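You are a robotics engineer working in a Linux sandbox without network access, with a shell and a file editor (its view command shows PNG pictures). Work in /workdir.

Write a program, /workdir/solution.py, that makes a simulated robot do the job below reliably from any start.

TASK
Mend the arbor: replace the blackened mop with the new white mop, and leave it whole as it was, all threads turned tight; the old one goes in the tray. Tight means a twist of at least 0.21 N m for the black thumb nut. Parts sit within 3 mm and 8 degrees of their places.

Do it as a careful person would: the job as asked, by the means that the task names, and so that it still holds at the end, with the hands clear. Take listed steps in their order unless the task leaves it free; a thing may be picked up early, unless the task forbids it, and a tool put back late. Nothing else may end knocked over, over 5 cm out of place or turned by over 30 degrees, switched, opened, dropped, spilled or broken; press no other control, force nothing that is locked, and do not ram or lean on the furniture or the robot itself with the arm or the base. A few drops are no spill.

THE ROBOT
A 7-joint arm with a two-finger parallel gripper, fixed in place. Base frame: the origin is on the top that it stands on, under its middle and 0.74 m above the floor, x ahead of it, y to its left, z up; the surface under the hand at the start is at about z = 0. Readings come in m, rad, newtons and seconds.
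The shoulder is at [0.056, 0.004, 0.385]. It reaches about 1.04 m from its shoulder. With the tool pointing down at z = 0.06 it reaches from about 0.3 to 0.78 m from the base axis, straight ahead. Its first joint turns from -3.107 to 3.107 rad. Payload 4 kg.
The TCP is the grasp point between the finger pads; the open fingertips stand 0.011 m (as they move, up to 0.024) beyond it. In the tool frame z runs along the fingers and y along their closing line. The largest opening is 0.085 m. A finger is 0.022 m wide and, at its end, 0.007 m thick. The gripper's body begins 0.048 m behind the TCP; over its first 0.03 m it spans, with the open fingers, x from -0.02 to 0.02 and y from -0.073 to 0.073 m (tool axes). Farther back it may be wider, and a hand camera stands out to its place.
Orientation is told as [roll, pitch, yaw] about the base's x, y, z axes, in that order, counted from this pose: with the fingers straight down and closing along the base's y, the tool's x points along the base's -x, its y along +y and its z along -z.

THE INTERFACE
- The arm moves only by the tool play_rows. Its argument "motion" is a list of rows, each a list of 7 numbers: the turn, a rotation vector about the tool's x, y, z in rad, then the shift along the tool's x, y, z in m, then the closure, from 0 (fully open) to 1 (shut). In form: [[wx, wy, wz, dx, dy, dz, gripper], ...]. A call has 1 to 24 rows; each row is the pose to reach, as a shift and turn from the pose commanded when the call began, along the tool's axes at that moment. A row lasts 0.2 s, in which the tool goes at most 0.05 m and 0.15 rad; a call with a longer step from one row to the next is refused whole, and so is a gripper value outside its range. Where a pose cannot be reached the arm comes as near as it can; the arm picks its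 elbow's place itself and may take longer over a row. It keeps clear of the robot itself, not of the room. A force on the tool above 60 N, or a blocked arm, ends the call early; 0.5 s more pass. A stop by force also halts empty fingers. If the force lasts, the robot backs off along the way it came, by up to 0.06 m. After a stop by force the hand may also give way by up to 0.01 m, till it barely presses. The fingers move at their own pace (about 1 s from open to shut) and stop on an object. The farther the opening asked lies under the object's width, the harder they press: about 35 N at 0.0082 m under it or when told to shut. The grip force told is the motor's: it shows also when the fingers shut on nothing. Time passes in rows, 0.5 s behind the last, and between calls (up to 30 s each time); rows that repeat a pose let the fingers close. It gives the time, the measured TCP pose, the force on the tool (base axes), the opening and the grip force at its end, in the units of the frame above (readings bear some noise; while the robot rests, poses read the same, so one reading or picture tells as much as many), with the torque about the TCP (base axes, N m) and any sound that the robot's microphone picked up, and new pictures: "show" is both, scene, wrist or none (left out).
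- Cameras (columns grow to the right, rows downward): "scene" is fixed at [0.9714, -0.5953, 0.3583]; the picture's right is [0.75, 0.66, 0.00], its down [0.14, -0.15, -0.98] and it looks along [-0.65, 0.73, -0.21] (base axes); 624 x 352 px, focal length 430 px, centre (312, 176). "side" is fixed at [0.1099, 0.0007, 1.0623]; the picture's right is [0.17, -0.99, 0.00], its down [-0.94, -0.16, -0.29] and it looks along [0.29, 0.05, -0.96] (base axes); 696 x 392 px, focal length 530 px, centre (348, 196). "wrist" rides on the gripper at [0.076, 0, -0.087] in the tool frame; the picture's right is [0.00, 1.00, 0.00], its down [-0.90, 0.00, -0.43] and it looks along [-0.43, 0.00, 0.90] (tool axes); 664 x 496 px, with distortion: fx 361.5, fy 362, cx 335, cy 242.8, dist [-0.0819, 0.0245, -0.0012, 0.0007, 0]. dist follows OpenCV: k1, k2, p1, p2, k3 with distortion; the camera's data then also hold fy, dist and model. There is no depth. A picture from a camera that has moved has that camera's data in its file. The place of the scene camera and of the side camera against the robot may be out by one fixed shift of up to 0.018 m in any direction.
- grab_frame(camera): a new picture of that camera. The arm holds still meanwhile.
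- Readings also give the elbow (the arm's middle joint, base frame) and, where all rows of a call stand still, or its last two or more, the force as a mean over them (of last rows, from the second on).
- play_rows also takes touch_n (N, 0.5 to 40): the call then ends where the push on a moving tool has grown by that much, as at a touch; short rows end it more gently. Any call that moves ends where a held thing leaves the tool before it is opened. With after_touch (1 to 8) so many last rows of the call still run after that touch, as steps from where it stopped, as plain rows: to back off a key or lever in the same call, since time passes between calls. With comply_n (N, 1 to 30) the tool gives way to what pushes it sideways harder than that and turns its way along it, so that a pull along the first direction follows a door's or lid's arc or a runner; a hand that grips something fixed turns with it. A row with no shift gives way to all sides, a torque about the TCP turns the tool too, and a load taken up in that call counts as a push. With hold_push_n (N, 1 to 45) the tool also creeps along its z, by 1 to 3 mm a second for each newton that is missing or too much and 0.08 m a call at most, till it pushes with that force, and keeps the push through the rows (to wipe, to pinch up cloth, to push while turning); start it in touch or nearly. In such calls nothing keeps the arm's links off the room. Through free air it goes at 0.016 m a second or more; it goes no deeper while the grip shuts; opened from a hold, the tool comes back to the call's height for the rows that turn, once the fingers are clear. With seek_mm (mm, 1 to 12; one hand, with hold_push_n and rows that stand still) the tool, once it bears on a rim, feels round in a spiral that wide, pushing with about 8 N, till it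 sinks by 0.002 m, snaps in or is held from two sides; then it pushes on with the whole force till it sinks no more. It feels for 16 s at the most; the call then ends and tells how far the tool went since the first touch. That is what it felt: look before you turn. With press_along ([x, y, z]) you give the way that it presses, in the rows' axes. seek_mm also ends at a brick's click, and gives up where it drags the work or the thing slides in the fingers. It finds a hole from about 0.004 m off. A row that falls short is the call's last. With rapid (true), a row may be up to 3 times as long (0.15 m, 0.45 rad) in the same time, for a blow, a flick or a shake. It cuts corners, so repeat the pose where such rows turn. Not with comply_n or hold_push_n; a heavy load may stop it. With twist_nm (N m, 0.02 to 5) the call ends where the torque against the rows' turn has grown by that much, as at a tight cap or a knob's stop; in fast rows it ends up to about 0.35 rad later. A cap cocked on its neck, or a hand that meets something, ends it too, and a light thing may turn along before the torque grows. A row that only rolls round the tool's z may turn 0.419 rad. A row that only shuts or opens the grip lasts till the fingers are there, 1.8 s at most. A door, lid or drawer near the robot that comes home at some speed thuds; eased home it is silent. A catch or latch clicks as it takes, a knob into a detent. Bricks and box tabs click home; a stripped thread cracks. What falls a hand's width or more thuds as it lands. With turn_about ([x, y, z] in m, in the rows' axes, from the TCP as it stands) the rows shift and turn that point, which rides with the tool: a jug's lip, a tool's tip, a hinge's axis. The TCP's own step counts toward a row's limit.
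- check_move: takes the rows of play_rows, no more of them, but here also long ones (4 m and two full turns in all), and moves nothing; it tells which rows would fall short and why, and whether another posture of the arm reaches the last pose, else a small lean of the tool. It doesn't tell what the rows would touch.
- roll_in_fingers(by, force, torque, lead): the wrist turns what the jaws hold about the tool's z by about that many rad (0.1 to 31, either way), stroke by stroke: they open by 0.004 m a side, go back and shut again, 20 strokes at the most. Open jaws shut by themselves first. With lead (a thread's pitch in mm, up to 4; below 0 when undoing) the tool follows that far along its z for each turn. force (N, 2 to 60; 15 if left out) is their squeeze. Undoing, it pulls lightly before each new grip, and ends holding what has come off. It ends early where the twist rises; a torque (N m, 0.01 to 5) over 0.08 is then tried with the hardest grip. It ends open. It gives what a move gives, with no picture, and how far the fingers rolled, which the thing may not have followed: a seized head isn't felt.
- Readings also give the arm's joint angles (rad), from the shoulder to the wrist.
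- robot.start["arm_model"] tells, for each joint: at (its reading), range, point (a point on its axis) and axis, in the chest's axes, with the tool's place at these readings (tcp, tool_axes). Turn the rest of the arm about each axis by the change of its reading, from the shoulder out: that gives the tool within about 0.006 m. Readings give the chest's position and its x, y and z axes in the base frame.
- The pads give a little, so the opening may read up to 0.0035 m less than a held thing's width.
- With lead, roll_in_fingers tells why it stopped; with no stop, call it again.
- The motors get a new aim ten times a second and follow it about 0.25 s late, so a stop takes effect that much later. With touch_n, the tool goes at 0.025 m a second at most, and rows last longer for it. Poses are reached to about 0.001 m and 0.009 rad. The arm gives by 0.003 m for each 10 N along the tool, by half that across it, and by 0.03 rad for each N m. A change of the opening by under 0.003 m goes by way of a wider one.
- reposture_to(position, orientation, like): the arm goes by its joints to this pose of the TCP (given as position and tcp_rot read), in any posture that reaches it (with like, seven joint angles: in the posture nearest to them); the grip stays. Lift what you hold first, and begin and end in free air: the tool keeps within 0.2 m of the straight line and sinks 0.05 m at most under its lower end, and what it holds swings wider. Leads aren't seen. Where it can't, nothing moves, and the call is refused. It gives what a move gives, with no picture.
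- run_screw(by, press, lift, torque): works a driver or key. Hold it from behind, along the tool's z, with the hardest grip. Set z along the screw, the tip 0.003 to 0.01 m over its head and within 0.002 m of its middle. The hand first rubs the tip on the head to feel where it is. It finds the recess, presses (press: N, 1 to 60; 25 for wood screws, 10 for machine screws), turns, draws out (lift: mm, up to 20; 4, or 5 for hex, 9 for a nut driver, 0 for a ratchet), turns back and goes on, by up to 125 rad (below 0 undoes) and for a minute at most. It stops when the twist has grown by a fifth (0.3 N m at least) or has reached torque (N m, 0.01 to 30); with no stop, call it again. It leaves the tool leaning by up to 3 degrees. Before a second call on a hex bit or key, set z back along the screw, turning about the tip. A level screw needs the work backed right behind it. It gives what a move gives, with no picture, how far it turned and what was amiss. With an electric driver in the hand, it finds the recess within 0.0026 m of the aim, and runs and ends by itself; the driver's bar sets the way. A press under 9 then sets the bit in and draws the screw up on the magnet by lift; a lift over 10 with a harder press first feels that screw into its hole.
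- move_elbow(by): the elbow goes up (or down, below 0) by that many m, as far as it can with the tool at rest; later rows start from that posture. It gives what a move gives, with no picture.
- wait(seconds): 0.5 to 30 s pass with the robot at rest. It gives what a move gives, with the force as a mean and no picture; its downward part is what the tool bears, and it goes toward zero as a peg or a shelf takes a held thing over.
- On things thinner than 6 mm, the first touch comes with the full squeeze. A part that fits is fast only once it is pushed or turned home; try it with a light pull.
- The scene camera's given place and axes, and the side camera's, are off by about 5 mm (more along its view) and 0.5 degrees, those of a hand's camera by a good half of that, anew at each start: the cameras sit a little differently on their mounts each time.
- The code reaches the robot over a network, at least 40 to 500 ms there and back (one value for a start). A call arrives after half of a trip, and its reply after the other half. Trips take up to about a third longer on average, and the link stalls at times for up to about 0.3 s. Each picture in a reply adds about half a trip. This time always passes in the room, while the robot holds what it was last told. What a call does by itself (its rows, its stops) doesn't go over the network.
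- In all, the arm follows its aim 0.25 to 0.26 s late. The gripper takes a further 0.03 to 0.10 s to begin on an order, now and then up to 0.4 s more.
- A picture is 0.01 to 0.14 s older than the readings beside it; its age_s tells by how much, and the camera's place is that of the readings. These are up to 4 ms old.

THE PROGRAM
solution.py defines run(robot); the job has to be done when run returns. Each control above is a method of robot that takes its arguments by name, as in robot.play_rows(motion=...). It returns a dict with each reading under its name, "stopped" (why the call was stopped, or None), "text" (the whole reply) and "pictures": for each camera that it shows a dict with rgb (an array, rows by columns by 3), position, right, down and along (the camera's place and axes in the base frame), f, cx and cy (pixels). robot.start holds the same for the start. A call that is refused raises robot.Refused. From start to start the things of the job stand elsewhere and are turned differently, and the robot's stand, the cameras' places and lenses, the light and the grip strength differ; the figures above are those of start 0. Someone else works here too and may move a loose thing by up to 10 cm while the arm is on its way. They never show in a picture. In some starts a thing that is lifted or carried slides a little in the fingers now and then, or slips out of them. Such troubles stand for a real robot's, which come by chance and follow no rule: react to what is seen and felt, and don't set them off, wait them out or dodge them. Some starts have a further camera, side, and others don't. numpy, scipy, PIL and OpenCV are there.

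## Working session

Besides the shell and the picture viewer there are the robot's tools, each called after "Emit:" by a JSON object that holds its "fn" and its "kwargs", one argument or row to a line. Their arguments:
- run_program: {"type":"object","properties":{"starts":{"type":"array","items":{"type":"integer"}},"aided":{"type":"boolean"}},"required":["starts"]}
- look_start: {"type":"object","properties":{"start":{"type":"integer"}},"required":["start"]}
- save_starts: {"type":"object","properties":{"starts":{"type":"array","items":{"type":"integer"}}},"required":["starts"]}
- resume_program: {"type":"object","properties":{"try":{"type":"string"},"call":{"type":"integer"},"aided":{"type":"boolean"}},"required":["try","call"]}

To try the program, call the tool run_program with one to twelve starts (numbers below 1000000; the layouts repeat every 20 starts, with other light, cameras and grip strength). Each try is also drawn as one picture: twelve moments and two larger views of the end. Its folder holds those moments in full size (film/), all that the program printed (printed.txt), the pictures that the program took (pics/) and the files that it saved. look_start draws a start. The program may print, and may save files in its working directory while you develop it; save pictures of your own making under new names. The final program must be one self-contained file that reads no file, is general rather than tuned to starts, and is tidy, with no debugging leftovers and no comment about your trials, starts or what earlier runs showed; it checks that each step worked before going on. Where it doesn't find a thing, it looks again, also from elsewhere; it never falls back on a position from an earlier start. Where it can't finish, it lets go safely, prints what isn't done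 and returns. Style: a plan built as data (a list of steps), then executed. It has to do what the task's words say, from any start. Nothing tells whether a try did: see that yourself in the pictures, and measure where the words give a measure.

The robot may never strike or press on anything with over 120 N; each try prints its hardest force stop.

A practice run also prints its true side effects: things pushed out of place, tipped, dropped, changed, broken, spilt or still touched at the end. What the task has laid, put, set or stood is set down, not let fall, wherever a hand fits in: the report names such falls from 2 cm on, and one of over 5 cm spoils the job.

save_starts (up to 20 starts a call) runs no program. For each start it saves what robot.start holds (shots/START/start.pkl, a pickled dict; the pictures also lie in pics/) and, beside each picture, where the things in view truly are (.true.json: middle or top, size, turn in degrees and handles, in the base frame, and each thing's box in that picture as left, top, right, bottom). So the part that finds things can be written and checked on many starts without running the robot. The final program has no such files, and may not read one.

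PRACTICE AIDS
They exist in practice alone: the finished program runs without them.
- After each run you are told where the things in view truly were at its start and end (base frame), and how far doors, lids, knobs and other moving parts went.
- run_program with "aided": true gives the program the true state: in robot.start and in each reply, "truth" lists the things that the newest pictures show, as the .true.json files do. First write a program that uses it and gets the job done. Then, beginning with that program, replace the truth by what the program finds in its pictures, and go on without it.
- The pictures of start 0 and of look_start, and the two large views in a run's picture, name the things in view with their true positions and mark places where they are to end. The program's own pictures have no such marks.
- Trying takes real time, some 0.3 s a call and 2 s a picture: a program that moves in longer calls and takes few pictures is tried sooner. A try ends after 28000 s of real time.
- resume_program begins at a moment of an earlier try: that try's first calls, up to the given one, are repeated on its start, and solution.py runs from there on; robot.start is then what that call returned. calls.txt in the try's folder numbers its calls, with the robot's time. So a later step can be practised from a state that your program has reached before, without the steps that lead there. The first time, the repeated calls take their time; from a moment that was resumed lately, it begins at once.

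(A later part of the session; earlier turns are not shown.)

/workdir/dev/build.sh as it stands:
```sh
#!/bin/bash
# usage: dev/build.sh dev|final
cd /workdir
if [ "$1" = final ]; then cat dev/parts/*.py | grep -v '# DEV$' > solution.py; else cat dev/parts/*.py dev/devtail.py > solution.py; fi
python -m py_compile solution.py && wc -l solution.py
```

```bash
cd /workdir && cat dev/parts/10_head* dev/parts/20_things* dev/parts/25_geometry* dev/parts/30_view*
```

```text
"""Mend the arbor: swap the blackened mop for the white one and close the stack again.

Everything is found with the wrist camera. Lengths are in metres and angles in radians,
in the base frame. The place of a round part is the middle of its upper face.
"""
from collections import namedtuple

import cv2
import numpy as np
from scipy import ndimage, optimize
from scipy.spatial import cKDTree
from scipy.spatial.transform import Rotation

UP = np.array([0.0, 0.0, 1.0])
TURN = 2 * np.pi


# ---------------------------------------------------------------- what the things are like

# A colour is a box in (brightness, redness, blueness), each a log against the table's grey.
Colour = namedtuple("Colour", "low high")
GREY = Colour((-0.70, -0.015, -0.02), (0.35, 0.013, 0.02))
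GREEN = Colour((-1.30, -0.35, -0.22), (0.30, -0.11, -0.03))
RED = Colour((-1.60, 0.40, -0.30), (0.10, 1.50, 0.05))
BRASS = Colour((-1.00, 0.12, -1.30), (0.50, 0.50, -0.45))
CREAM = Colour((-0.15, 0.028, -0.11), (0.90, 0.075, -0.04))
DARK = Colour((-2.20, 0.010, -0.17), (-0.30, 0.130, -0.02))
STEEL = Colour((-0.45, -0.010, -0.13), (0.90, 0.080, 0.03))

# edges: radii of the circles on the upper face; face: the radius at which it has its colour;
# bite: how far the fingertips reach down its side.
Part = namedtuple("Part", "name radius height edges colour face bite")
NUT = Part("thumb nut", 0.0155, 0.014, (0.0151, 0.0056), DARK, 0.010, 0.0105)
FLANGE = Part("flange", 0.018, 0.010, (0.0170, 0.0058), STEEL, 0.012, 0.0078)
RED_MOP = Part("red mop", 0.025, 0.014, (0.0240, 0.0110, 0.0056), RED, 0.021, 0.011)
SPACER = Part("spacer", 0.011, 0.018, (0.0101, 0.0056), BRASS, 0.008, 0.013)
OLD_MOP = Part("blackened mop", 0.028, 0.016, (0.0272, 0.0113, 0.0056), DARK, 0.025, 0.012)
NEW_MOP = Part("white mop", 0.028, 0.016, (0.0272, 0.0113, 0.0056), CREAM, 0.018, 0.010)
YELLOW_MOP = Part("yellow mop", 0.026, 0.014, (0.0250,), BRASS, 0.018, 0.0)

STACK = (YELLOW_MOP, SPACER, OLD_MOP, SPACER, RED_MOP, FLANGE, NUT)
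STACK_FOOT = 0.055
SPINDLE_TOP, SPINDLE_TIP = 0.166, 0.0042
PITCH, THREAD_TURNS = 0.0015, 6.1
BLOCK_HALF, BLOCK_TOP = (0.065, 0.045), 0.030
TRAY_HALF, TRAY_RIM, TRAY_FLOOR = (0.055, 0.055), 0.025, 0.004
LEAFLET_HALF, LEAFLET_TOP, LEAFLET_SLOPE = (0.21, 0.0965), 0.27, 0.5

# A shape is a list of features: level patches, of which at least a share has their colour.
Feature = namedtuple("Feature", "share patches")
Patch = namedtuple("Patch", "colour z x0 x1 y0 y1")


def box_on_table(colour, z, half):
    """The shape of a coloured box with bare table round it."""
    x, y = np.add(half, 0.01)
    sides = [(-x, x, y, y + 0.02), (-x, x, -y - 0.02, -y), (x, x + 0.02, -y, y), (-x - 0.02, -x, -y, y)]
    return [Feature(1.0, [Patch(colour, z, -half[0], half[0], -half[1], half[1])]),
            Feature(0.7, [Patch(GREY, z, *side) for side in sides])]


def on_leaflet(colour, z, left, right):
    """The patch in which the leaflet's sloping board passes through the height z."""
    y = LEAFLET_SLOPE * z - LEAFLET_HALF[1]
    return Patch(colour, z, left, right, y - 0.005, y + 0.005)


BLOCK_SHAPE = box_on_table(GREEN, 0.018, BLOCK_HALF)
ARBOR_SHAPE = BLOCK_SHAPE + [Feature(0.25, [Patch(RED, 0.130, -0.026, 0.026, -0.026, 0.026)])]
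TRAY_SHAPE = box_on_table(RED, 0.013, TRAY_HALF)
LEAFLET_SHAPE = [
    Feature(0.7, [on_leaflet(CREAM, z, -0.21, 0.21) for z in (0.11, 0.17, 0.23)]),
    Feature(1.0, [on_leaflet(GREEN, z, 0.075, 0.165) for z in (0.025, 0.068)]),
    Feature(0.8, [on_leaflet(CREAM, z, *span) for z in (0.025, 0.068)
                  for span in ((0.0, 0.06), (0.18, 0.21))]),
    Feature(0.9, [Patch(GREY, 0.0, -0.05, 0.25, -0.135, -0.105), on_leaflet(GREY, 0.025, 0.22, 0.26)]),
]


# ---------------------------------------------------------------- geometry

Pose = namedtuple("Pose", "place yaw lean")


def axes(yaw, lean=0.0):
    """The tool's axes; a lean tips the fingers toward the camera's side."""
    return Rotation.from_euler("xyz", [0, lean, yaw]).as_matrix() @ np.diag([-1.0, 1.0, -1.0])


def heading(yaw):
    return np.array([np.cos(yaw), np.sin(yaw), 0.0])


def outward_yaw(place):
    """The yaw at which the camera is on the far side and the wrist mid-way in its range."""
    return np.arctan2(place[1], place[0]) + np.pi


def at_height(place, z):
    return np.array([place[0], place[1], z])


def apart(a, b):
    """Level distance."""
    return np.linalg.norm((np.asarray(a) - b)[..., :2], axis=-1)


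def ring(radius, count=32):
    angles = np.arange(count) * TURN / count
    return radius * np.column_stack([np.cos(angles), np.sin(angles), np.zeros(count)])


def grid(middle, reach, step):
    """Level points about a middle, as (rows along y, columns along x, 3)."""
    ticks = step * np.arange(-round(reach / step), round(reach / step) + 1)
    x, y = np.meshgrid(ticks, ticks)
    return middle + np.stack([x, y, np.zeros_like(x)], -1)


def fingertip(width):
    """How far the fingertips stand beyond the TCP at this opening."""
    return np.interp(width, (0.021, 0.030, 0.042, 0.056, 0.0685, 0.085),
                     (0.0242, 0.0235, 0.0223, 0.0199, 0.0169, 0.011))


def finger_balls(width):
    """Balls (x, y, z, radius) in the tool frame that cover the fingers."""
    half, tip = width / 2, fingertip(width)
    finger = [(half + 0.005, tip - 0.006, 0.011), (half + 0.006, tip - 0.018, 0.012),
              (half + 0.008, tip - 0.032, 0.014), (half + 0.014, tip - 0.048, 0.018),
              (half / 2 + 0.034, -0.048, 0.017), (0.052, -0.068, 0.021)]
    return np.array([(0, side * y, z, r) for y, z, r in finger for side in (-1, 1)])


def hand_balls(width):
    """Balls that cover the fingers, the palm, the wrist and what is mounted on it."""
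    body = [(0, 0, z, 0.047) for z in (-0.09, -0.14, -0.19, -0.24, -0.29)]
    mounted = [(0.08, 0, -0.10, 0.035), (-0.05, 0, -0.12, 0.03), (0.055, 0, -0.17, 0.05)]
    return np.vstack([finger_balls(width), body, mounted])


# ---------------------------------------------------------------- pictures

def tints(rgb):
    """A picture as (brightness, redness, blueness) against its commonest grey, the table."""
    red, green, blue = cv2.split(np.log(cv2.GaussianBlur(rgb.astype(np.float32), (0, 0), 0.8) + 4))
    image = np.dstack([green, red - green, blue - green])
    lit = image[::4, ::4][green[::4, ::4] > np.percentile(green, 30)]
    counts, reds, blues = np.histogram2d(lit[:, 1], lit[:, 2], 60, [(-0.3, 0.3)] * 2)
    i, j = np.unravel_index(ndimage.gaussian_filter(counts, 1).argmax(), counts.shape)
    table = np.hypot(lit[:, 1] - reds[i] - 0.005, lit[:, 2] - blues[j] - 0.005) < 0.025
    return image - np.median(lit[table], axis=0)


def likeness(values, colour):
    """1 where the tints have the colour, fading to 0 just outside it."""
    beyond = np.maximum(np.float32(colour.low) - values, values - np.float32(colour.high))
    return np.clip(1 - (beyond / np.float32([0.1, 0.012, 0.012])).max(-1), 0, 1)


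class View:
    """A wrist picture and where it was taken from; `hidden` are balls that block the sight."""

    def __init__(self, picture, mount, hidden):
        given = np.column_stack([picture[k] for k in ("right", "down", "along")])
        self.given = np.array(picture["position"]), Rotation.from_matrix(given).as_matrix()
        self.focal = np.array([picture["f"], picture.get("fy", picture["f"])])
        self.centre = np.array([picture["cx"], picture["cy"]])
        self.dist = np.array(picture.get("dist", np.zeros(5)), float)
        self.correct(mount)
        self.tints = tints(picture["rgb"])
        self.open = np.ones(self.tints.shape[:2], np.float32)
        for ball in hidden:
            outline = self.pixels(ball[:3] + ring(1.1 * ball[3], 16) @ self.axes.T)
            cv2.fillConvexPoly(self.open, outline.astype(np.int32), 0)

    def correct(self, mount):
        """Applies the camera's shift and turn on its mount (six numbers, in its own axes)."""
        place, given = self.given
        self.eye = place + given @ mount[:3]
        self.axes = given @ Rotation.from_rotvec(mount[3:]).as_matrix()

    def pixels(self, points):
        """Where base points (..., 3) show in the picture."""
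        d = (points - self.eye) @ self.axes
        x, y = np.moveaxis(np.clip(d[..., :2] / np.maximum(d[..., 2:], 1e-3), -1.6, 1.6), -1, 0)
        k1, k2, p1, p2, k3 = self.dist
        rr = x * x + y * y
        gain = 1 + rr * (k1 + rr * (k2 + rr * k3))
        bent = np.stack([x * gain + 2 * p1 * x * y + p2 * (rr + 2 * x * x),
                         y * gain + 2 * p2 * x * y + p1 * (rr + 2 * y * y)], -1)
        return bent * self.focal + self.centre

    def sample(self, image, points):
        """An image of this view at base points (rows, columns, 3); zero outside the picture."""
        return cv2.remap(image, self.pixels(points).astype(np.float32), None, cv2.INTER_LINEAR)

    def shows(self, colour):
        return likeness(cv2.blur(self.tints, (3, 3)), colour) * self.open


def coverage(views, colour, grids, unseen):
    """For each grid of points, the share of the views that see the colour there."""
    shown = [view.shows(colour) for view in views]
    for points in grids:
        seen = sum(view.sample(view.open, points) for view in views)
        told = sum(view.sample(image, points) for view, image in zip(views, shown))
        yield (told + unseen * np.maximum(1 - seen, 0)) / np.maximum(seen, 1)


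Spot = namedtuple("Spot", "place yaw score")


def find_shape(views, shape, near, reach, step, turn):
    """The spot within reach of `near` where the views best show a shape that repeats by `turn`."""
    patches = [patch for feature in shape for patch in feature.patches]
    size = max(np.hypot(max(-p.x0, p.x1), max(-p.y0, p.y1)) for p in patches)
    cells, kernel = grid(at_height(near, 0), reach + size, step), grid(np.zeros(3), size, step)
    layers = {}
    for colour in {p.colour for p in patches}:
        heights = sorted({p.z for p in patches if p.colour == colour})
        found = coverage(views, colour, [cells + z * UP for z in heights], unseen=0.1)
        layers.update({(colour, z): layer for z, layer in zip(heights, found)})
    allowed = (apart(cells, near) <= reach) & (apart(cells, 0) < 0.95)
    best = Spot(None, 0.0, -1.0)
    for yaw in np.arange(0, turn, np.radians(5)):
        x, y = kernel @ heading(yaw), kernel @ heading(yaw + TURN / 4)
        score = 1.0
        for feature in shape:
            masks = {}
            for p in feature.patches:
                inside = (np.clip(np.minimum(x - p.x0, p.x1 - x) / step + 0.5, 0, 1)
                          * np.clip(np.minimum(y - p.y0, p.y1 - y) / step + 0.5, 0, 1))
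                masks[p[:2]] = masks.get(p[:2], 0) + inside / inside.sum()
            share = sum(cv2.filter2D(layers[key], -1, mask) for key, mask in masks.items())
            score = score * np.minimum(share / len(feature.patches) / feature.share, 1)
        score = cv2.GaussianBlur(score, (0, 0), 0.005 / step) * allowed
        if score.max() > best.score:
            best = Spot(cells.reshape(-1, 3)[score.argmax()], yaw, float(score.max()))
    DBG('shape', len(shape), best.place, best.yaw, best.score)  # DEV
    return best


def edge_contrast(view, circles, centres, gap):
    """From 0 to 1, how plainly the view shows the circles (radius, rise) about each centre."""
    total = 0
    for radius, rise in circles:
        inner, outer = (view.sample(view.tints, centres[:, None] + ring(r, 24) + rise * UP)
                        for r in (radius - gap, radius + gap))
        change = np.linalg.norm(inner - outer, axis=-1)
        total += (change / (change + 0.15)).mean(1)
    return total / len(circles)


def fit_circles(view, circles, centre):
    """Refines the centre of level circles from their edges.

    Also gives by what share they look too large, and the share of their length that fits.
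    """
    spokes = ring(1.0, 64)
    scale = 0.0
    for window in (0.0018, 0.0010):
        offsets = np.linspace(-window, window, 25)
        terms, misses, weights = [], [], []
        for radius, rise in circles:
            points = spokes[:, None] * (radius * (1 + scale) + offsets)[:, None]
            profile = view.sample(view.tints, centre + rise * UP + points)
            in_sight = view.sample(view.open, centre + rise * UP + points).min(1)
            slope = np.linalg.norm(ndimage.gaussian_filter1d(
                profile, 0.0003 / (offsets[1] - offsets[0]), axis=1, order=1, mode="nearest"), axis=-1)
            peak, change = slope.argmax(1), slope.sum(1)
            terms.append(np.column_stack([spokes[:, :2], np.full(len(spokes), radius)]))
            misses.append(offsets[peak])
            weights.append(in_sight * change / (change + 0.1) * (abs(peak - 12) < 10))
        terms, misses, weights = map(np.concatenate, (terms, misses, weights))
        fix = np.zeros(3)
        for spread in (0.001, 0.0006, 0.0004, 0.0003):
            trust = np.sqrt(weights / (1 + ((misses - terms @ fix) / spread) ** 2))
            fix = np.linalg.lstsq(terms * trust[:, None], misses * trust, rcond=None)[0]
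        centre, scale = centre + at_height(fix, 0), scale + fix[2]
    return centre, scale, float(np.mean((weights > 0.4) & (abs(misses - terms @ fix) < 0.0005)))


Sighting = namedtuple("Sighting", "place scale quality")


def find_part(view, part, near, reach, more=()):
    """A part lying flat within reach of `near` and at its height, or None.

    `more` are further circles (radius, rise) that go with it.
    """
    circles = [(radius, 0.0) for radius in part.edges] + list(more)
    step = 0.001 if reach < 0.03 else 0.002
    face = np.float32(abs(apart(grid(np.zeros(3), part.face, step), 0) - part.face) < 0.6 * step)
    cells = grid(near, reach + part.face, step)
    coloured = view.sample(likeness(view.tints, part.colour) * view.open, cells)
    share = cv2.filter2D(coloured, -1, face / face.sum())
    likely = (share > 0.4) & (apart(cells, near) <= reach)
    if not likely.any():
        return None
    centres, share = cells[likely], share[likely]
    contrast = np.concatenate([edge_contrast(view, circles, some, step)
                               for some in np.array_split(centres, len(centres) // 4000 + 1)])
    best = np.argmax(contrast * np.sqrt(share))
    place, scale, fit = fit_circles(view, circles, centres[best])
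    quality = float(contrast[best] * fit)
    DBG('part', part.name, place, contrast[best], share[best], scale, fit)  # DEV
    return Sighting(place, scale, quality) if quality > 0.33 and abs(scale) < 0.09 else None


def stack_top(stack):
    return STACK_FOOT + sum(part.height for part in stack)


def find_stack(view, stack, rise, near, reach):
    """The top part of a stack, `rise` above its seat: by itself, the part under it and the spindle."""
    top, z = stack[-1], stack_top(stack) + rise
    more = [(SPINDLE_TIP, SPINDLE_TOP - z)] if z < SPINDLE_TOP else []
    if stack[-2].radius > top.radius + 0.005:
        more.append((stack[-2].edges[0], -top.height))
    return find_part(view, top, at_height(near, z), reach, more)


def solve_mount(sightings):
    """The camera's shift and turn on its mount, from still things seen from several sides.

    `sightings` has a list of (view, place seen) for each thing.
    """
    pixels = [[view.pixels(place) for view, place in seen] for seen in sightings]

    def misses(guess):
        rows = [guess[:3] / 0.003 * 0.3, guess[3:6] / 0.006 * 0.3]
        for seen, marks, xy in zip(sightings, pixels, guess[6:].reshape(-1, 2)):
            for (view, place), mark in zip(seen, marks):
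                view.correct(guess[:6])
                rows.append(view.pixels(at_height(xy, place[2])) - mark)
        return np.concatenate(rows)

    first = np.concatenate([np.zeros(6)] + [seen[-1][1][:2] for seen in sightings])
    return optimize.least_squares(misses, first, loss="soft_l1", f_scale=0.6, x_scale=0.001).x[:6]
```

```bash
cd /workdir && cat dev/parts/40_arm* dev/parts/50_bench*
```

```text
# ---------------------------------------------------------------- the arm

class Trouble(Exception):
    """Something didn't go as planned; the step may be tried again."""


def between(start, goal, step, turn_step=0.14):
    """The poses along the straight way from one pose to another, without the first."""
    a, b = np.hstack(start), np.hstack(goal)
    count = int(np.ceil(max(np.linalg.norm((b - a)[:3]) / step,
                            np.linalg.norm((b - a)[3:]) / turn_step, 1)))
    return [Pose(x[:3], x[3], x[4]) for x in np.linspace(a, b, count + 1)[1:]]


class Arm:
    """Moves the arm in poses of the base frame.

    Rows count from the pose last commanded, so that pose is kept here. The arm ends a little
    off it after a fast move and close to it after a slow one.
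    """

    def __init__(self, robot):
        self.robot, self.reading = robot, robot.start
        self.closure = 0.0
        self.pose = Pose(self.place, self.reading["tcp_rot"][2], 0.0)
        self.adrift = True

    @property
    def place(self):
        return np.array(self.reading["position"])

    @property
    def axes(self):
        return Rotation.from_euler("xyz", self.reading["tcp_rot"]).as_matrix() @ axes(0.0)

    @property
    def width(self):
        return self.reading["width"]

    def picture(self):
        return self.robot.grab_frame(camera="wrist")["pictures"]["wrist"]

    def rows(self, poses):
        back, rows, turn = axes(self.pose.yaw, self.pose.lean).T, [], np.zeros(3)
        for pose in poses:
            short = Rotation.from_matrix(back @ axes(pose.yaw, pose.lean)).as_rotvec()
            long = short * (1 - TURN / max(np.linalg.norm(short), 1e-9))
            turn = short if np.linalg.norm(short - turn) <= np.linalg.norm(long - turn) + 1e-6 else long
            rows.append(np.hstack([turn, back @ (pose.place - self.pose.place), self.closure]).tolist())
        return rows

    def reaches(self, poses):
        """Whether the arm can go through these poses from where it is."""
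        way = [self.pose]
        for pose in poses:
            way += between(way[-1], pose, 0.3, 1.0)
        return "every row is in reach" in self.robot.check_move(motion=self.rows(way[1:25]))["text"]

    def move(self, goal, step=0.04, turn_step=0.14, **limit):
        """Goes straight to a pose. Returns True if the limit given (touch_n, twist_nm) ended it."""
        poses = between(self.pose, goal, step, turn_step)
        for first in range(0, len(poses), 24):
            some = poses[first:first + 24]
            self.reading = self.robot.play_rows(motion=self.rows(some), **limit)
            why = self.reading["stopped"] or ("out of reach" in self.reading["text"] and "out of reach")
            if not why:
                self.pose = some[-1]
            elif "touch_n" in limit and "row's line" in self.reading["text"]:
                line = some[-1].place - self.pose.place
                gone = (self.place - self.pose.place) @ line / (line @ line)
                self.pose = self.pose._replace(place=self.pose.place + gone * line)
                return True
            else:
                self.adopt_reading([self.pose] + some)
                if "twist_nm" in limit and "torque grew" in why:
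                    return True
                raise Trouble(f"the arm {why}")
        return False

    def adopt_reading(self, way):
        """After a stop somewhere on this way, the measured pose counts as commanded."""
        pose = min(way, key=lambda p: np.linalg.norm(axes(p.yaw, p.lean) - self.axes))
        off = (self.reading["tcp_rot"][2] - pose.yaw + np.pi) % TURN - np.pi
        self.pose, self.adrift = Pose(self.place, pose.yaw + off, pose.lean), True

    def lift_to(self, z, step=0.04, **limit):
        return self.move(self.pose._replace(place=at_height(self.pose.place, z)), step, **limit)

    def feel_to(self, z, newtons):
        """Goes slowly up or down. Returns True if it met something on the way."""
        return self.lift_to(z, 0.005, touch_n=newtons)

    def screw(self, axis, angle, turn_step=0.4, **limit):
        """Turns about an upright axis and follows the thread: a positive angle undoes."""
        z = self.pose.place[2] + PITCH * angle / TURN
        return self.move(Pose(at_height(axis, z), self.pose.yaw + angle, 0.0), 1.0, turn_step, **limit)

    def seek(self):
        """Feels round for the hole of a held part that bears on the spindle, and pushes it on."""
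        self.reading = self.robot.play_rows(motion=self.rows([self.pose] * 3), hold_push_n=6, seek_mm=4)
        self.adopt_reading([self.pose])

    def set_fingers(self, width):
        self.closure = float(np.clip((0.0852 - width) / 0.0855, 0, 1))
        self.reading = self.robot.play_rows(motion=self.rows([self.pose]))

    def rest(self):
        self.reading = self.robot.wait(seconds=0.5)

    def reposture(self, pose, like=None):
        """Goes to a pose by the joints, which also makes the commanded pose known exactly."""
        azimuth = outward_yaw(pose.place) - np.pi
        like = like or [azimuth, 0.6, 0.0, 1.1, 0.0, 1.4, pose.yaw - outward_yaw(pose.place)]
        self.reading = self.robot.reposture_to(
            position=pose.place.tolist(), like=[float(angle) for angle in like],
            orientation=[0.0, float(pose.lean), float((pose.yaw + np.pi) % TURN - np.pi)])
        self.pose, self.adrift = pose, False
        if self.reading["stopped"]:
            self.adopt_reading([pose])
            raise Trouble(f"the arm {self.reading['stopped']}")

    def anchor(self):
        """In free air, makes the commanded pose known again after a stop."""
        if self.adrift:
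            self.reposture(self.pose, like=list(self.reading["joint angles"]))

    def raise_elbow(self):
        """Brings the elbow back over the arm if turning the hand has swung it aside."""
        side = heading(outward_yaw(self.pose.place) + TURN / 4)
        if abs(side @ self.reading["elbow"]) > 0.09:
            self.reading = self.robot.move_elbow(by=0.2)


# ---------------------------------------------------------------- what is known of the bench

def box_points(spot, half, z):
    x, y = np.meshgrid(np.linspace(-half[0], half[0], 15), np.linspace(-half[1], half[1], 15))
    return (at_height(spot.place, z) + np.outer(x, heading(spot.yaw))
            + np.outer(y, heading(spot.yaw + TURN / 4)))


def leaflet_points(spot):
    """The leaflet's board and the strut behind it."""
    along, back = heading(spot.yaw), heading(spot.yaw + TURN / 4)
    half, depth = LEAFLET_HALF
    peak = LEAFLET_SLOPE * LEAFLET_TOP - depth
    return np.array([spot.place + x * along + y * back + z * UP
                     for x in np.linspace(-half, half, 29) for z in np.linspace(0, LEAFLET_TOP, 19)
                     for y in (LEAFLET_SLOPE * z - depth, depth + (peak - depth) * z / LEAFLET_TOP)])


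class Bench:
    """Where the things were last seen."""

    def __init__(self):
        self.arbor = self.tray = self.leaflet = None
        self.stack = list(STACK)
        self.nut_rise = 0.0
        self.lying = {}
        self.overview = []

    @property
    def rise(self):
        """How far the top part of the stack is above its seat."""
        return self.nut_rise if self.stack[-1] is NUT else 0.0

    @property
    def top(self):
        return at_height(self.arbor.place, stack_top(self.stack) + self.rise)

    def in_tray(self, place, margin=0.0):
        d = place - self.tray.place
        return max(abs(d @ heading(self.tray.yaw + k * TURN / 4)) for k in (0, 1)) < TRAY_HALF[0] - margin

    def stack_balls(self):
        """Balls (x, y, z, radius) that cover what is on the spindle."""
        return np.array([[*self.arbor.place[:2], z, 0.028]
                         for z in np.arange(0.06, stack_top(self.stack), 0.015)])

    def solids(self, without=()):
        """Points on everything that the hand must keep off."""
        clouds = {part: np.vstack([place + ring(part.radius, 16), place])
                  for part, place in self.lying.items()}
        clouds["arbor"] = np.vstack(
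            [box_points(self.arbor, BLOCK_HALF, BLOCK_TOP)]
            + [at_height(self.arbor.place, z) + ring(0.028, 16)
               for z in np.arange(0.04, stack_top(self.stack) + 0.005, 0.01)]
            + [[at_height(self.arbor.place, z)] for z in np.linspace(0.09, SPINDLE_TOP, 9)])
        if self.tray:
            clouds["tray"] = box_points(self.tray, TRAY_HALF, TRAY_RIM)
        if self.leaflet:
            clouds["leaflet"] = leaflet_points(self.leaflet)
        return cKDTree(np.vstack([[-UP]] + [c for name, c in clouds.items() if name not in without]))

    def parking_place(self):
        """A place on bare table near the arbor with room for the hand."""
        step = 0.005
        cells = grid(at_height(self.arbor.place, 0), 0.36, step)
        bare = ndimage.median_filter(next(coverage(self.overview, GREY, [cells], 0.0)), 3) > 0.55
        room = np.minimum(ndimage.distance_transform_edt(np.pad(bare, 1))[1:-1, 1:-1] * step,
                          self.solids().query(cells + 0.02 * UP)[0])
        headroom = self.solids().query(cells + 0.13 * UP)[0]
        lack = (np.maximum(0.07 - room, 0) + np.maximum(0.12 - headroom, 0)
                + np.maximum(abs(apart(cells, 0) - 0.53) - 0.14, 0))
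        cost = np.where(room > 0.04, apart(cells, self.arbor.place) + 8 * lack, np.inf)
        if not np.isfinite(cost.min()):
            raise Trouble("no free place was seen on the table")
        return cells.reshape(-1, 3)[cost.argmin()]


def clearance(solids, poses, width):
    """The least gap between the hand, in any of these poses, and the solids."""
    balls = hand_balls(width)
    centres = np.array([pose.place + balls[:, :3] @ axes(pose.yaw, pose.lean).T for pose in poses])
    return float((solids.query(centres)[0] - balls[:, 3]).min())
```

```bash
cd /workdir && cat dev/parts/60_job* dev/parts/70_plan*
```

```text
# ---------------------------------------------------------------- the job

SURVEY_HEIGHT = 0.42
HOVER = 0.21                # a held part passes over the spindle at this height of the TCP
LOW_LOOK = 0.09
LOOK_BACK = 0.045           # the hand stands back so far to see past what it holds
DEEP_LEAN = 0.6             # keeps the palm off the spindle while the fingers reach the old mop
LOWEST_ON_SPINDLE = 0.1175  # the upright palm meets the spindle at this height of the TCP
RUNNING_TWIST, FINAL_TWIST, PROOF_TWIST, STUCK_TWIST = 0.17, 0.36, 0.30, 0.7
TRIES = 6

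# lean: of the hand; offset: from the TCP to the part's place, in the tool's axes;
# scale: how large the part looked when it was taken.
Grasp = namedtuple("Grasp", "part lean offset scale")


def planned_grasp(part):
    if part is OLD_MOP:
        return Grasp(part, DEEP_LEAN, axes(0.0, DEEP_LEAN).T @ [-0.003, 0.0, -0.0083], 0.0)
    return Grasp(part, 0.0, np.array([0.0, 0.0, fingertip(2 * part.radius) - part.bite]), 0.0)


def pose_for(grasp, place, yaw):
    """The pose in which this grasp has its part at the place."""
    return Pose(place - axes(yaw, grasp.lean) @ grasp.offset, yaw, grasp.lean)


def look_pose(pose, z, back=LOOK_BACK):
    return pose._replace(place=at_height(pose.place + back * heading(pose.yaw), z))


class Job:
    """The steps of the plan and the skills that they are made of."""

    def __init__(self, robot):
        self.arm, self.bench = Arm(robot), Bench()
        self.mount = np.zeros(6)
        self.held = None
        self.lost = {}

    # ---- moving and looking

    def look(self, picture=None, mask_held=True, mask_stack=False):
        balls = finger_balls(self.arm.width)
        if self.held and mask_held:
            part = self.held.part
            middle = self.held.offset - self.arm.axes[2] * part.height / 2
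            balls = np.vstack([balls, [*middle, np.hypot(part.radius, part.height / 2)]])
        balls[:, :3] = self.arm.place + balls[:, :3] @ self.arm.axes.T
        if mask_stack:
            balls = np.vstack([balls, self.bench.stack_balls()])
        return View(picture or self.arm.picture(), self.mount, balls)

    def check_held(self):
        if self.held and abs(self.arm.width - 2 * self.held.part.radius) > 0.004:
            raise Trouble(f"the {self.held.part.name} isn't between the fingers")

    def travel(self, goal):
        """Goes up, across at a height that clears everything, and down."""
        arm, solids = self.arm, self.bench.solids()
        for z in (HOVER, 0.28, 0.36):
            start, end = (p._replace(place=at_height(p.place, max(z, p.place[2]))) for p in (arm.pose, goal))
            ends = min(clearance(solids, [pose], arm.width) for pose in (start, end))
            if clearance(solids, between(start, end, 0.02), arm.width) > min(ends - 0.003, 0.025):
                break
        for pose in (start, end, goal):
            if np.abs(np.hstack(pose) - np.hstack(arm.pose)).max() > 1e-4:
                arm.move(pose)
                self.check_held()
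            if pose is start:
                arm.anchor()

    def choose_yaw(self, grasp, place, without, back=LOOK_BACK):
        """The yaw for working at a place: clear of the other things, in reach, little turned."""
        solids, width = self.bench.solids(without), 2 * grasp.part.radius + 0.02
        options = []
        for turn in np.linspace(-2.4, 2.4, 17):
            pose = pose_for(grasp, place, outward_yaw(place) + turn)
            way = [look_pose(pose, HOVER, back), look_pose(pose, HOVER, 0.0), pose]
            low = look_pose(pose, max(LOW_LOOK, pose.place[2]))
            gap = clearance(solids, way + [low] + between(way[1], pose, 0.02), width)
            options.append((0.003 * abs(turn) - min(gap, 0.03), pose.yaw, way))
        for _, yaw, way in sorted(options, key=lambda option: option[0]):
            if self.arm.reaches([look_pose(self.arm.pose, max(HOVER, self.arm.pose.place[2]), 0.0)] + way):
                return yaw
        raise Trouble(f"the place for the {grasp.part.name} is out of reach")

    def nut_sweep(self):
        """The lowest and highest yaw between which the hand can turn round the nut."""
        top, solids = self.bench.top, self.bench.solids(without=["arbor"])
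        yaws = outward_yaw(top) + np.linspace(-2.25, 2.25, 31)
        gaps = np.array([clearance(solids, [Pose(top + 0.012 * UP, yaw, 0.0)], 0.045) for yaw in yaws])
        runs = ndimage.label(gaps >= min(0.015, np.median(gaps)))[0]
        longest = yaws[runs == np.bincount(runs)[1:].argmax() + 1]
        return longest[0], longest[-1]

    # ---- finding things

    def views_round(self, place):
        """Three views from high above a place, with the hand turned between them."""
        over = at_height(np.clip(apart(place, 0), 0.4, 0.58) * heading(outward_yaw(place) - np.pi),
                         SURVEY_HEIGHT)
        views = []
        for turn in (0.0, -2.0, 2.0):
            self.travel(Pose(over, outward_yaw(over) + turn, 0.0))
            if not turn:
                self.arm.raise_elbow()
            views.append(self.look())
        return views

    def find_arbor(self):
        """Finds the arbor roughly, from where the hand starts or from along the table."""
        picture = self.arm.robot.start["pictures"].get("wrist")
        ahead = outward_yaw(self.arm.place) - np.pi
        for azimuth in (None, ahead, 0.3, 1.0, -0.5, 1.7, -1.2):
            if azimuth is not None:
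                self.arm.reposture(Pose(at_height(0.55 * heading(azimuth), SURVEY_HEIGHT), azimuth + np.pi, 0.0))
            view = self.look(picture if azimuth is None else None)
            spot = find_shape([view], ARBOR_SHAPE, self.arm.place, 0.7, 0.007, np.pi)
            if spot.score > 0.25:
                self.bench.arbor = spot
                over = np.clip(apart(spot.place, 0), 0.4, 0.58) * heading(outward_yaw(spot.place) - np.pi)
                self.arm.reposture(Pose(at_height(over, SURVEY_HEIGHT), outward_yaw(over), 0.0))
                return
        raise Trouble("the arbor wasn't found")

    def survey(self):
        """Finds the arbor, the tray, the leaflet and every loose part; looks further afield if it must."""
        bench, views = self.bench, []
        centre, wanted = bench.arbor.place, [*bench.lying, *self.lost]
        for aside in (np.zeros(3), *ring(0.25, 4)):
            views += self.views_round(centre + aside)
            arbor = find_shape(views, BLOCK_SHAPE, bench.arbor.place, 0.16, 0.004, np.pi)
            tray = find_shape(views, TRAY_SHAPE, centre, 0.6, 0.006, TURN / 4)
            if arbor.score > 0.33:
                bench.arbor = arbor
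            if tray.score > 0.4:
                bench.tray = tray
            wanted = [part for part in wanted if not self.spot_part(views, part)]
            if arbor.score > 0.33 and tray.score > 0.4 and not wanted:
                break
        else:
            raise Trouble("not everything was found on the table")
        if not bench.overview:
            leaflet = find_shape(views, LEAFLET_SHAPE, centre, 0.7, 0.01, TURN)
            bench.leaflet = leaflet if leaflet.score > 0.12 else None
        bench.overview = views

    def spot_part(self, views, part):
        """Looks for a loose part in the views, first near where it was last known to be."""
        bench = self.bench
        near = at_height({**bench.lying, **self.lost}[part], part.height)
        for reach in (0.14, 0.55):
            seen = [s for s in (find_part(view, part, near, reach) for view in views) if s]
            seen = [s for s in seen if apart(s.place, bench.arbor.place) > 0.05]
            if seen:
                place = max(seen, key=lambda s: s.quality).place
                bench.lying[part] = place + TRAY_FLOOR * UP * bool(bench.tray and bench.in_tray(place))
                self.lost.pop(part, None)
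                return True
        return False

    def see_stack(self, yaw):
        """Looks at the spindle from close by and notes where it is. Returns the picture."""
        bench = self.bench
        for _ in range(3):
            self.travel(look_pose(Pose(bench.top, yaw, 0.0), HOVER))
            picture = self.arm.picture()
            view = self.look(picture)
            seen = find_stack(view, bench.stack, bench.rise, bench.top, 0.02)
            if seen:
                bench.arbor = bench.arbor._replace(place=at_height(seen.place, 0))
                return picture
            block = find_shape([view], BLOCK_SHAPE, bench.top, 0.14, 0.004, np.pi)
            if block.score < 0.2 or apart(block.place, bench.top) < 0.015:
                break
            bench.arbor = block
        raise Trouble(f"the {bench.stack[-1].name} wasn't seen on the spindle")

    def see_lying(self, part, yaw):
        """Looks at a loose part from close by and notes where it is."""
        bench = self.bench
        pose = look_pose(Pose(bench.lying[part], yaw, 0.0), LOW_LOOK, 0.03)
        if apart(pose.place, self.arm.pose.place) < 0.05:
            self.arm.lift_to(LOW_LOOK, 0.02)
            self.arm.move(pose, 0.02)
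        else:
            self.travel(pose)
        seen = find_part(self.look(mask_stack=True), part, bench.lying[part], 0.02)
        if not seen:
            raise Trouble(f"the {part.name} isn't where it was")
        bench.lying[part] = seen.place

    def see_tray(self, yaw, lean):
        bench = self.bench
        self.travel(look_pose(Pose(bench.tray.place, yaw, lean), HOVER, 0.12))
        view = self.look()
        tray = find_shape([view], TRAY_SHAPE, bench.tray.place, 0.04, 0.002, TURN / 4)
        if tray.score < 0.5:
            raise Trouble("the tray isn't where it was")
        bench.tray = tray
        return view

    def see_held(self, picture):
        """Where the part sits in the fingers, as a sighting in the base frame."""
        view = self.look(picture, mask_held=False)
        seen = find_part(view, self.held.part, self.arm.place + self.arm.axes @ self.held.offset, 0.012)
        if not seen:
            raise Trouble(f"the {self.held.part.name} doesn't sit square in the fingers")
        return view, seen

    # ---- taking

    def close_on(self, part, place, yaw):
        """Comes down over a part with open fingers and grips it."""
        arm, grasp = self.arm, planned_grasp(part)
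        pose = pose_for(grasp, place, yaw)
        arm.move(look_pose(pose, arm.pose.place[2], 0.0), 0.012)
        if arm.pose.place[2] > place[2] + 0.06:
            arm.lift_to(place[2] + 0.06, 0.012, touch_n=8)
        if arm.feel_to(pose.place[2], 8) and arm.place[2] > pose.place[2] + 0.002:
            raise Trouble(f"the fingers met something above the {part.name}")
        self.grip(part)
        return grasp

    def grip(self, part):
        self.arm.set_fingers(2 * part.radius - 0.012)
        if abs(self.arm.width - 2 * part.radius) > 0.004:
            raise Trouble(f"the fingers didn't close on the {part.name}")

    def open_for(self, part):
        self.arm.closure = float((0.0852 - 2 * part.radius - 0.018) / 0.0855)

    def take_from_spindle(self, part):
        arm, bench = self.arm, self.bench
        yaw = self.choose_yaw(planned_grasp(part), bench.top, without=["arbor"])
        self.open_for(part)
        self.see_stack(yaw)
        self.held = self.close_on(part, bench.top, yaw)
        bench.stack.pop()
        if arm.feel_to(HOVER, 12):
            raise Trouble(f"the {part.name} caught on the spindle")
        self.check_held()

    def take_from_table(self, part):
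        arm, bench = self.arm, self.bench
        yaw = self.choose_yaw(planned_grasp(part), bench.lying[part], without=[part])
        self.open_for(part)
        self.see_lying(part, yaw)
        self.held = self.close_on(part, bench.lying[part], yaw)
        del bench.lying[part]
        _, seen = self.see_held(arm.picture())
        self.held = self.held._replace(offset=arm.axes.T @ (seen.place - arm.place), scale=seen.scale)

    # ---- putting

    def let_go(self, gap=0.012):
        self.arm.set_fingers(2 * self.held.part.radius + gap)
        self.held = None

    def lower_onto(self, place, yaw):
        """Sets the held part's lower face down at a place, by touch."""
        arm, part = self.arm, self.held.part
        pose = pose_for(self.held, place + part.height * UP, yaw)
        arm.move(look_pose(pose, arm.pose.place[2], 0.0), 0.02)
        arm.lift_to(pose.place[2] + 0.035, 0.025)
        touched = arm.feel_to(pose.place[2] - 0.008, 3)
        self.check_held()
        if not touched or arm.place[2] > pose.place[2] + 0.008:
            raise Trouble(f"the {part.name} didn't come to rest at the right height")

    def put_on_table(self):
        bench, part = self.bench, self.held.part
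        place = bench.parking_place()
        yaw = self.choose_yaw(self.held, place + part.height * UP, without=[])
        self.travel(look_pose(pose_for(self.held, place, yaw), LOW_LOOK))
        round_it = np.stack([place + ring(r) for r in np.linspace(0.005, part.radius + 0.015, 5)])
        if next(coverage([self.look()], GREY, [round_it], 1.0)).mean() < 0.6:
            raise Trouble("something lies at the place chosen on the table")
        self.lower_onto(place, yaw)
        self.let_go()
        bench.lying[part] = place + part.height * UP
        self.see_lying(part, yaw)

    def put_in_tray(self):
        bench, part, lean = self.bench, self.held.part, self.held.lean
        floor = at_height(bench.tray.place, TRAY_FLOOR)
        yaw = self.choose_yaw(self.held, floor + part.height * UP, without=["tray"], back=0.12)
        self.see_tray(yaw, lean)
        floor = at_height(bench.tray.place, TRAY_FLOOR)
        self.lower_onto(floor, yaw)
        round_it = np.stack([floor + ring(r) for r in (0.040, 0.046)])
        view = self.look()
        if view.sample(view.shows(RED), round_it).sum() < 0.5 * view.sample(view.open, round_it).sum():
            raise Trouble("the tray isn't under the hand")
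        self.let_go(0.010)
        bench.lying[part] = floor + part.height * UP
        self.arm.lift_to(LOW_LOOK, 0.012)
        seen = find_part(self.see_tray(yaw, lean), part, bench.lying[part], 0.028)
        if not seen:
            raise Trouble(f"the {part.name} wasn't seen in the tray")
        bench.lying[part] = seen.place

    def put_on_spindle(self):
        arm, bench, part = self.arm, self.bench, self.held.part
        seat = stack_top(bench.stack) + part.height + (PITCH * THREAD_TURNS if part is NUT else 0.0)
        yaw = self.choose_yaw(self.held, at_height(bench.top, max(seat, 0.12)), without=["arbor"])
        view, seen = self.see_held(self.see_stack(yaw))
        place = view.eye + (seen.place - view.eye) * (1 + self.held.scale) / (1 + seen.scale)
        grasp = self.held._replace(offset=arm.axes.T @ (place - arm.place))
        DBG('hold', self.held.offset * 1e3, grasp.offset * 1e3)  # DEV
        pose = pose_for(grasp, at_height(bench.top, seat), yaw)
        home = max(pose.place[2], LOWEST_ON_SPINDLE)
        arm.move(look_pose(pose, HOVER, 0.0), 0.006)
        touched = arm.feel_to(home - 0.005, 5)
        if touched and arm.place[2] > home + 0.003:
            arm.seek()
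        self.check_held()
        if not touched or arm.place[2] > home + 0.003:
            raise Trouble(f"the {part.name} didn't go home on the spindle")
        self.let_go()
        bench.stack.append(part)
        bench.nut_rise = PITCH * THREAD_TURNS
        arm.lift_to(HOVER, 0.02)
        self.see_stack(yaw)

    # ---- the steps of the plan

    def look_round(self):
        """Finds all things, and from several looks at the nut learns how the camera sits."""
        bench = self.bench
        self.find_arbor()
        self.lost[NEW_MOP] = bench.arbor.place
        self.survey()
        low, high = self.nut_sweep()
        views = list(bench.overview)
        for yaw in (high, (low + high) / 2, low):
            views.append(self.look(self.see_stack(yaw)))
            if low < yaw < high:
                self.arm.raise_elbow()
        for _ in range(2):
            nut = [(view, find_stack(view, STACK, 0.0, bench.top, 0.015)) for view in views]
            mop = [(view, find_part(view, NEW_MOP, bench.lying[NEW_MOP], 0.015)) for view in views]
            seen = [[(view, s.place) for view, s in each if s] for each in (nut, mop)]
            self.mount = solve_mount([each for each in seen if len(each) > 1])
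            for view in views:
                view.correct(self.mount)
        DBG('mount', self.mount * 1e3, [len(each) for each in seen], np.ptp([p for _, p in seen[0]], axis=0) * 1e3)  # DEV
        if len(seen[0]) < 4 or np.ptp([place for _, place in seen[0]], axis=0).max() > 0.003:
            raise Trouble("the looks at the nut don't agree")

    def unscrew(self):
        """Undoes the nut stroke by stroke and lifts it off."""
        arm, bench = self.arm, self.bench
        if NUT not in bench.stack:
            return
        low, high = self.nut_sweep()
        self.open_for(NUT)
        self.see_stack(low)
        grasp, axis = self.close_on(NUT, bench.top, low), bench.top
        angle = (THREAD_TURNS + 0.35 - bench.nut_rise / PITCH) * TURN
        strokes = int(np.ceil(angle / (high - low)))
        for done in range(1, strokes + 8):
            turn = angle / strokes if done <= strokes else high - low
            if arm.screw(axis, turn, twist_nm=STUCK_TWIST):
                raise Trouble("the nut is stuck")
            bench.nut_rise = min(bench.nut_rise + PITCH * turn / TURN, PITCH * THREAD_TURNS)
            if done >= strokes:
                z = arm.pose.place[2]
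                if not arm.feel_to(z + 0.006, 6):
                    break
                arm.lift_to(z, 0.002)
            self.swing_open(axis, low)
        else:
            raise Trouble("the nut doesn't come off")
        self.held = grasp
        bench.stack.pop()
        arm.feel_to(HOVER, 12)
        self.check_held()

    def swing_open(self, axis, yaw):
        """Lets the nut go, turns the hand round it and takes it again."""
        self.arm.set_fingers(2 * NUT.radius + 0.011)
        self.arm.move(Pose(at_height(axis, self.arm.pose.place[2]), yaw, 0.0), 1.0, 0.4)
        self.grip(NUT)

    def carry(self, part, to):
        """Brings a part, from wherever it is, to the table, the tray or the spindle."""
        bench = self.bench
        on_spindle = bench.stack[-1] is part and len(bench.stack) > 2
        if self.held is None:
            if part in bench.lying and to == ("tray" if bench.in_tray(bench.lying[part]) else "table"):
                return
            if part in bench.lying:
                self.take_from_table(part)
            elif on_spindle and to == "spindle":
                self.see_stack(self.choose_yaw(planned_grasp(part), bench.top + 0.03 * UP, ["arbor"]))
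                return
            else:
                self.take_from_spindle(part)
        {"table": self.put_on_table, "tray": self.put_in_tray, "spindle": self.put_on_spindle}[to]()

    def tighten(self):
        """Runs the nut down stroke by stroke, turns it tight and tries it once more."""
        arm, bench = self.arm, self.bench
        low, high = self.nut_sweep()
        self.open_for(NUT)
        self.see_stack(high)
        self.close_on(NUT, bench.top, high)
        axis, lowest = bench.top, pose_for(planned_grasp(NUT), stack_top(bench.stack) * UP, 0.0).place[2]
        arm.lift_to(arm.pose.place[2] - 0.0007)
        for _ in range(int((THREAD_TURNS + 4) * TURN / (high - low))):
            z, seated = arm.pose.place[2], arm.screw(axis, low - arm.pose.yaw, twist_nm=RUNNING_TWIST)
            bench.nut_rise = max(bench.nut_rise + arm.pose.place[2] - z, 0.0)
            if seated:
                if arm.pose.yaw < low + 1.2:
                    self.swing_open(axis, low + 1.2)
                if (arm.screw(axis, -1.0, 0.03, twist_nm=FINAL_TWIST)
                        and arm.screw(axis, -0.15, 0.02, twist_nm=PROOF_TWIST)):
                    break
            arm.set_fingers(2 * NUT.radius + 0.011)
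            arm.move(Pose(at_height(axis, max(arm.pose.place[2], lowest)), high, 0.0), 1.0, 0.4)
            self.grip(NUT)
        else:
            raise Trouble("the nut doesn't come tight")
        arm.set_fingers(2 * NUT.radius + 0.014)
        arm.lift_to(HOVER, 0.02)
        DBG('tight', bench.nut_rise)  # DEV
        bench.nut_rise = 0.0
        self.see_stack(outward_yaw(axis))

    def stand_clear(self):
        """Checks from above that the old mop is still in the tray."""
        self.survey()
        self.carry(OLD_MOP, "tray")
        self.travel(look_pose(self.arm.pose, SURVEY_HEIGHT, 0.0))

    # ---- after trouble

    def recover(self):
        """Frees the hand, finds out what became of a held part and looks at everything again."""
        arm, bench = self.arm, self.bench
        arm.rest()
        dropped = None
        if self.held and abs(arm.width - 2 * self.held.part.radius) > 0.004:
            dropped, self.held = self.held.part, None
        if not self.held:
            arm.set_fingers(min(arm.width + 0.012, 0.085))
        if arm.pose.place[2] < HOVER:
            arm.feel_to(HOVER, 25)
        if dropped:
            self.lost[dropped] = arm.place
            if apart(arm.place, bench.arbor.place) < 0.02:
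                self.open_for(dropped)
                yaw = outward_yaw(bench.top)
                self.travel(look_pose(Pose(bench.top, yaw, 0.0), HOVER))
                rise = PITCH * THREAD_TURNS if dropped is NUT else 0.0
                if find_stack(self.look(), bench.stack + [dropped], rise, bench.top, 0.01):
                    bench.stack.append(dropped)
                    bench.nut_rise = rise
                    del self.lost[dropped]
                    return
        if bench.overview:
            self.survey()

    def give_up(self):
        """Sets down what is held and leaves the hand clear of everything."""
        for action in (lambda: self.held and self.put_on_table(), self.recover):
            try:
                action()
            except (Trouble, self.arm.robot.Refused) as trouble:
                print(f"While letting go: {trouble}")


# ---------------------------------------------------------------- the plan

PLAN = [
    ("find the things", Job.look_round),
    ("unscrew the nut", Job.unscrew),
    ("lay the nut aside", Job.carry, NUT, "table"),
    ("lay the flange aside", Job.carry, FLANGE, "table"),
    ("lay the red mop aside", Job.carry, RED_MOP, "table"),
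    ("lay the spacer aside", Job.carry, SPACER, "table"),
    ("put the blackened mop in the tray", Job.carry, OLD_MOP, "tray"),
    ("put the white mop on", Job.carry, NEW_MOP, "spindle"),
    ("put the spacer back", Job.carry, SPACER, "spindle"),
    ("put the red mop back", Job.carry, RED_MOP, "spindle"),
    ("put the flange back", Job.carry, FLANGE, "spindle"),
    ("put the nut back", Job.carry, NUT, "spindle"),
    ("tighten the nut", Job.tighten),
    ("stand clear", Job.stand_clear),
]


def attempt(job, name, action, *arguments):
    """Does one step, recovering from trouble between tries. Returns whether it worked."""
    for tried in range(TRIES):
        try:
            if tried:
                job.recover()
            action(job, *arguments)
            return True
        except (Trouble, job.arm.robot.Refused) as trouble:
            print(f"{name}: {trouble}")
    return False


def run(robot):
    job = Job(robot)
    for number, step in enumerate(PLAN):
        DBG('STEP', step[0])  # DEV
        if not attempt(job, *step):
            job.give_up()
            print("Not done: " + "; ".join(name for name, *_ in PLAN[number:]))
            return
    print("Done: the white mop is on, the nut is tight and the blackened mop is in the tray.")
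```

```bash
cd /workdir && dev/build.sh dev
```

```text
1117 solution.py
```

Emit:
{"fn": "run_program", "kwargs": {
  "starts": [0,3,6],
  "aided": true
}}

```text
start 0: the program ran to its end; ended at 376 s after 232 calls; force stops 0; side effects: none; picture: runs/016_start0/film.png
truly, at the start (base frame, m): arbor block middle [0.392, 0.18, 0.083], turned 30.0 degrees; steel flange middle [0.392, 0.18, 0.05], turned 30.0 degrees; yellow sisal mop middle [0.392, 0.18, 0.062], turned 30.0 degrees; brass spacer middle [0.392, 0.18, 0.078], turned 30.0 degrees; white mop middle [0.421, 0.053, 0.008], turned 167.0 degrees; brass spacer middle [0.392, 0.18, 0.112], turned 30.0 degrees; red felt mop middle [0.392, 0.18, 0.128], turned 30.0 degrees; steel flange middle [0.392, 0.18, 0.14], turned 30.0 degrees; black thumb nut middle [0.392, 0.18, 0.152], turned 30.0 degrees; blackened mop middle [0.392, 0.18, 0.095], turned 30.0 degrees; scrap top [0.608, 0.025, 0.004], turned -44.0 degrees
truly, at the end (base frame, m): arbor block middle [0.392, 0.18, 0.083], turned 30.0 degrees; steel flange middle [0.392, 0.18, 0.05], turned 30.0 degrees; yellow sisal mop middle [0.392, 0.18, 0.062], turned 30.0 degrees; brass spacer middle [0.392, 0.18, 0.078], turned 30.0 degrees; white mop middle [0.392, 0.18, 0.095], turned -159.0 degrees; brass spacer middle [0.607, 0.179, 0.009], turned 18.0 degrees; red felt mop middle [0.548, 0.319, 0.007], turned 36.0 degrees; steel flange middle [0.531, 0.23, 0.005], turned 28.0 degrees; black thumb nut middle [0.533, 0.131, 0.007], turned 76.0 degrees; blackened mop middle [0.613, 0.026, 0.012], turned 43.0 degrees; scrap top [0.608, 0.025, 0.004], turned -44.0 degrees; arbor leaflet middle [0.214, 0.374, 0.133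], turned 0.0 degrees
put the spacer back: the spacer doesn't sit square in the fingers
put the spacer back: the arm out of reach
put the spacer back: the arm out of reach
put the spacer back: the arm out of reach
put the spacer back: the arm out of reach
put the spacer back: the arm out of reach
While letting go: the arm out of reach
Not done: put the spacer back; put the red mop back; put the flange back; put the nut back; tighten the nut; stand clear
real 547 s

start 3: the program ran to its end; ended at 468 s after 286 calls; force stops 0; side effects: none; picture: runs/016_start3/film.png
truly, at the start (base frame, m): arbor block middle [0.441, 0.499, 0.083], turned 178.0 degrees; yellow sisal mop middle [0.441, 0.499, 0.062], turned 178.0 degrees; white mop middle [0.288, 0.392, 0.008], turned 122.0 degrees; brass spacer middle [0.441, 0.499, 0.112], turned 178.0 degrees; red felt mop middle [0.441, 0.499, 0.128], turned 178.0 degrees; steel flange middle [0.441, 0.499, 0.14], turned 178.0 degrees; black thumb nut middle [0.441, 0.499, 0.152], turned 178.0 degrees; blackened mop middle [0.441, 0.499, 0.095], turned 178.0 degrees; scrap top [0.084, 0.31, 0.004], turned -139.0 degrees; tray middle [0.084, 0.31, 0.013], turned -139.0 degrees
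truly, at the end (base frame, m): arbor block middle [0.441, 0.499, 0.083], turned 178.0 degrees; yellow sisal mop middle [0.441, 0.499, 0.062], turned 178.0 degrees; white mop middle [0.441, 0.499, 0.095], turned -141.0 degrees; brass spacer middle [0.317, 0.419, 0.009], turned -156.0 degrees; red felt mop middle [0.266, 0.614, 0.007], turned -163.0 degrees; steel flange middle [0.297, 0.53, 0.005], turned -169.0 degrees; black thumb nut middle [0.411, 0.353, 0.007], turned -127.0 degrees; blackened mop middle [0.086, 0.307, 0.012], turned 135.0 degrees; scrap top [0.084, 0.31, 0.004], turned -139.0 degrees; arbor leaflet middle [0.646, 0.367, 0.133], turned -128.0 degrees
put the spacer back: the fingers didn't close on the spacer
put the spacer back: the spacer doesn't sit square in the fingers
put the spacer back: the spacer doesn't sit square in the fingers
put the spacer back: the spacer doesn't sit square in the fingers
put the spacer back: the spacer doesn't sit square in the fingers
put the spacer back: the spacer doesn't sit square in the fingers
Not done: put the spacer back; put the red mop back; put the flange back; put the nut back; tighten the nut; stand clear
real 666 s

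start 6: the program ran to its end; ended at 447 s after 262 calls; force stops 0; side effects: none; picture: runs/016_start6/film.png
truly, at the start (base frame, m): arbor block middle [0.485, 0.028, 0.083], turned 43.0 degrees; yellow sisal mop middle [0.485, 0.028, 0.062], turned 43.0 degrees; white mop middle [0.655, -0.067, 0.008], turned -112.0 degrees; brass spacer middle [0.485, 0.028, 0.112], turned 43.0 degrees; red felt mop middle [0.485, 0.028, 0.128], turned 43.0 degrees; steel flange middle [0.485, 0.028, 0.14], turned 43.0 degrees; black thumb nut middle [0.485, 0.028, 0.152], turned 43.0 degrees; blackened mop middle [0.485, 0.028, 0.095], turned 43.0 degrees; scrap top [0.851, -0.105, 0.004], turned -40.0 degrees
truly, at the end (base frame, m): arbor block middle [0.484, 0.027, 0.083], turned 43.0 degrees; yellow sisal mop middle [0.484, 0.027, 0.062], turned 43.0 degrees; white mop middle [0.484, 0.027, 0.095], turned -86.0 degrees; brass spacer middle [0.589, -0.074, 0.009], turned 29.0 degrees; red felt mop middle [0.634, 0.03, 0.007], turned 26.0 degrees; steel flange middle [0.404, -0.099, 0.005], turned 23.0 degrees; black thumb nut middle [0.514, -0.119, 0.007], turned 87.0 degrees; blackened mop middle [0.855, -0.106, 0.012], turned 47.0 degrees; scrap top [0.852, -0.105, 0.004], turned -40.0 degrees; arbor leaflet middle [0.385, 0.231, 0.133], turned 0.0 degrees
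put the spacer back: the spacer doesn't sit square in the fingers
put the spacer back: the arm stopped in row 8: the held thing left the tool; the commanded pose is now the measured one
put the spacer back: the spacer doesn't sit square in the fingers
put the spacer back: the spacer doesn't sit square in the fingers
put the spacer back: the spacer doesn't sit square in the fingers
put the spacer back: the spacer doesn't sit square in the fingers
Not done: put the spacer back; put the red mop back; put the flange back; put the nut back; tighten the nut; stand clear
real 629 s
```

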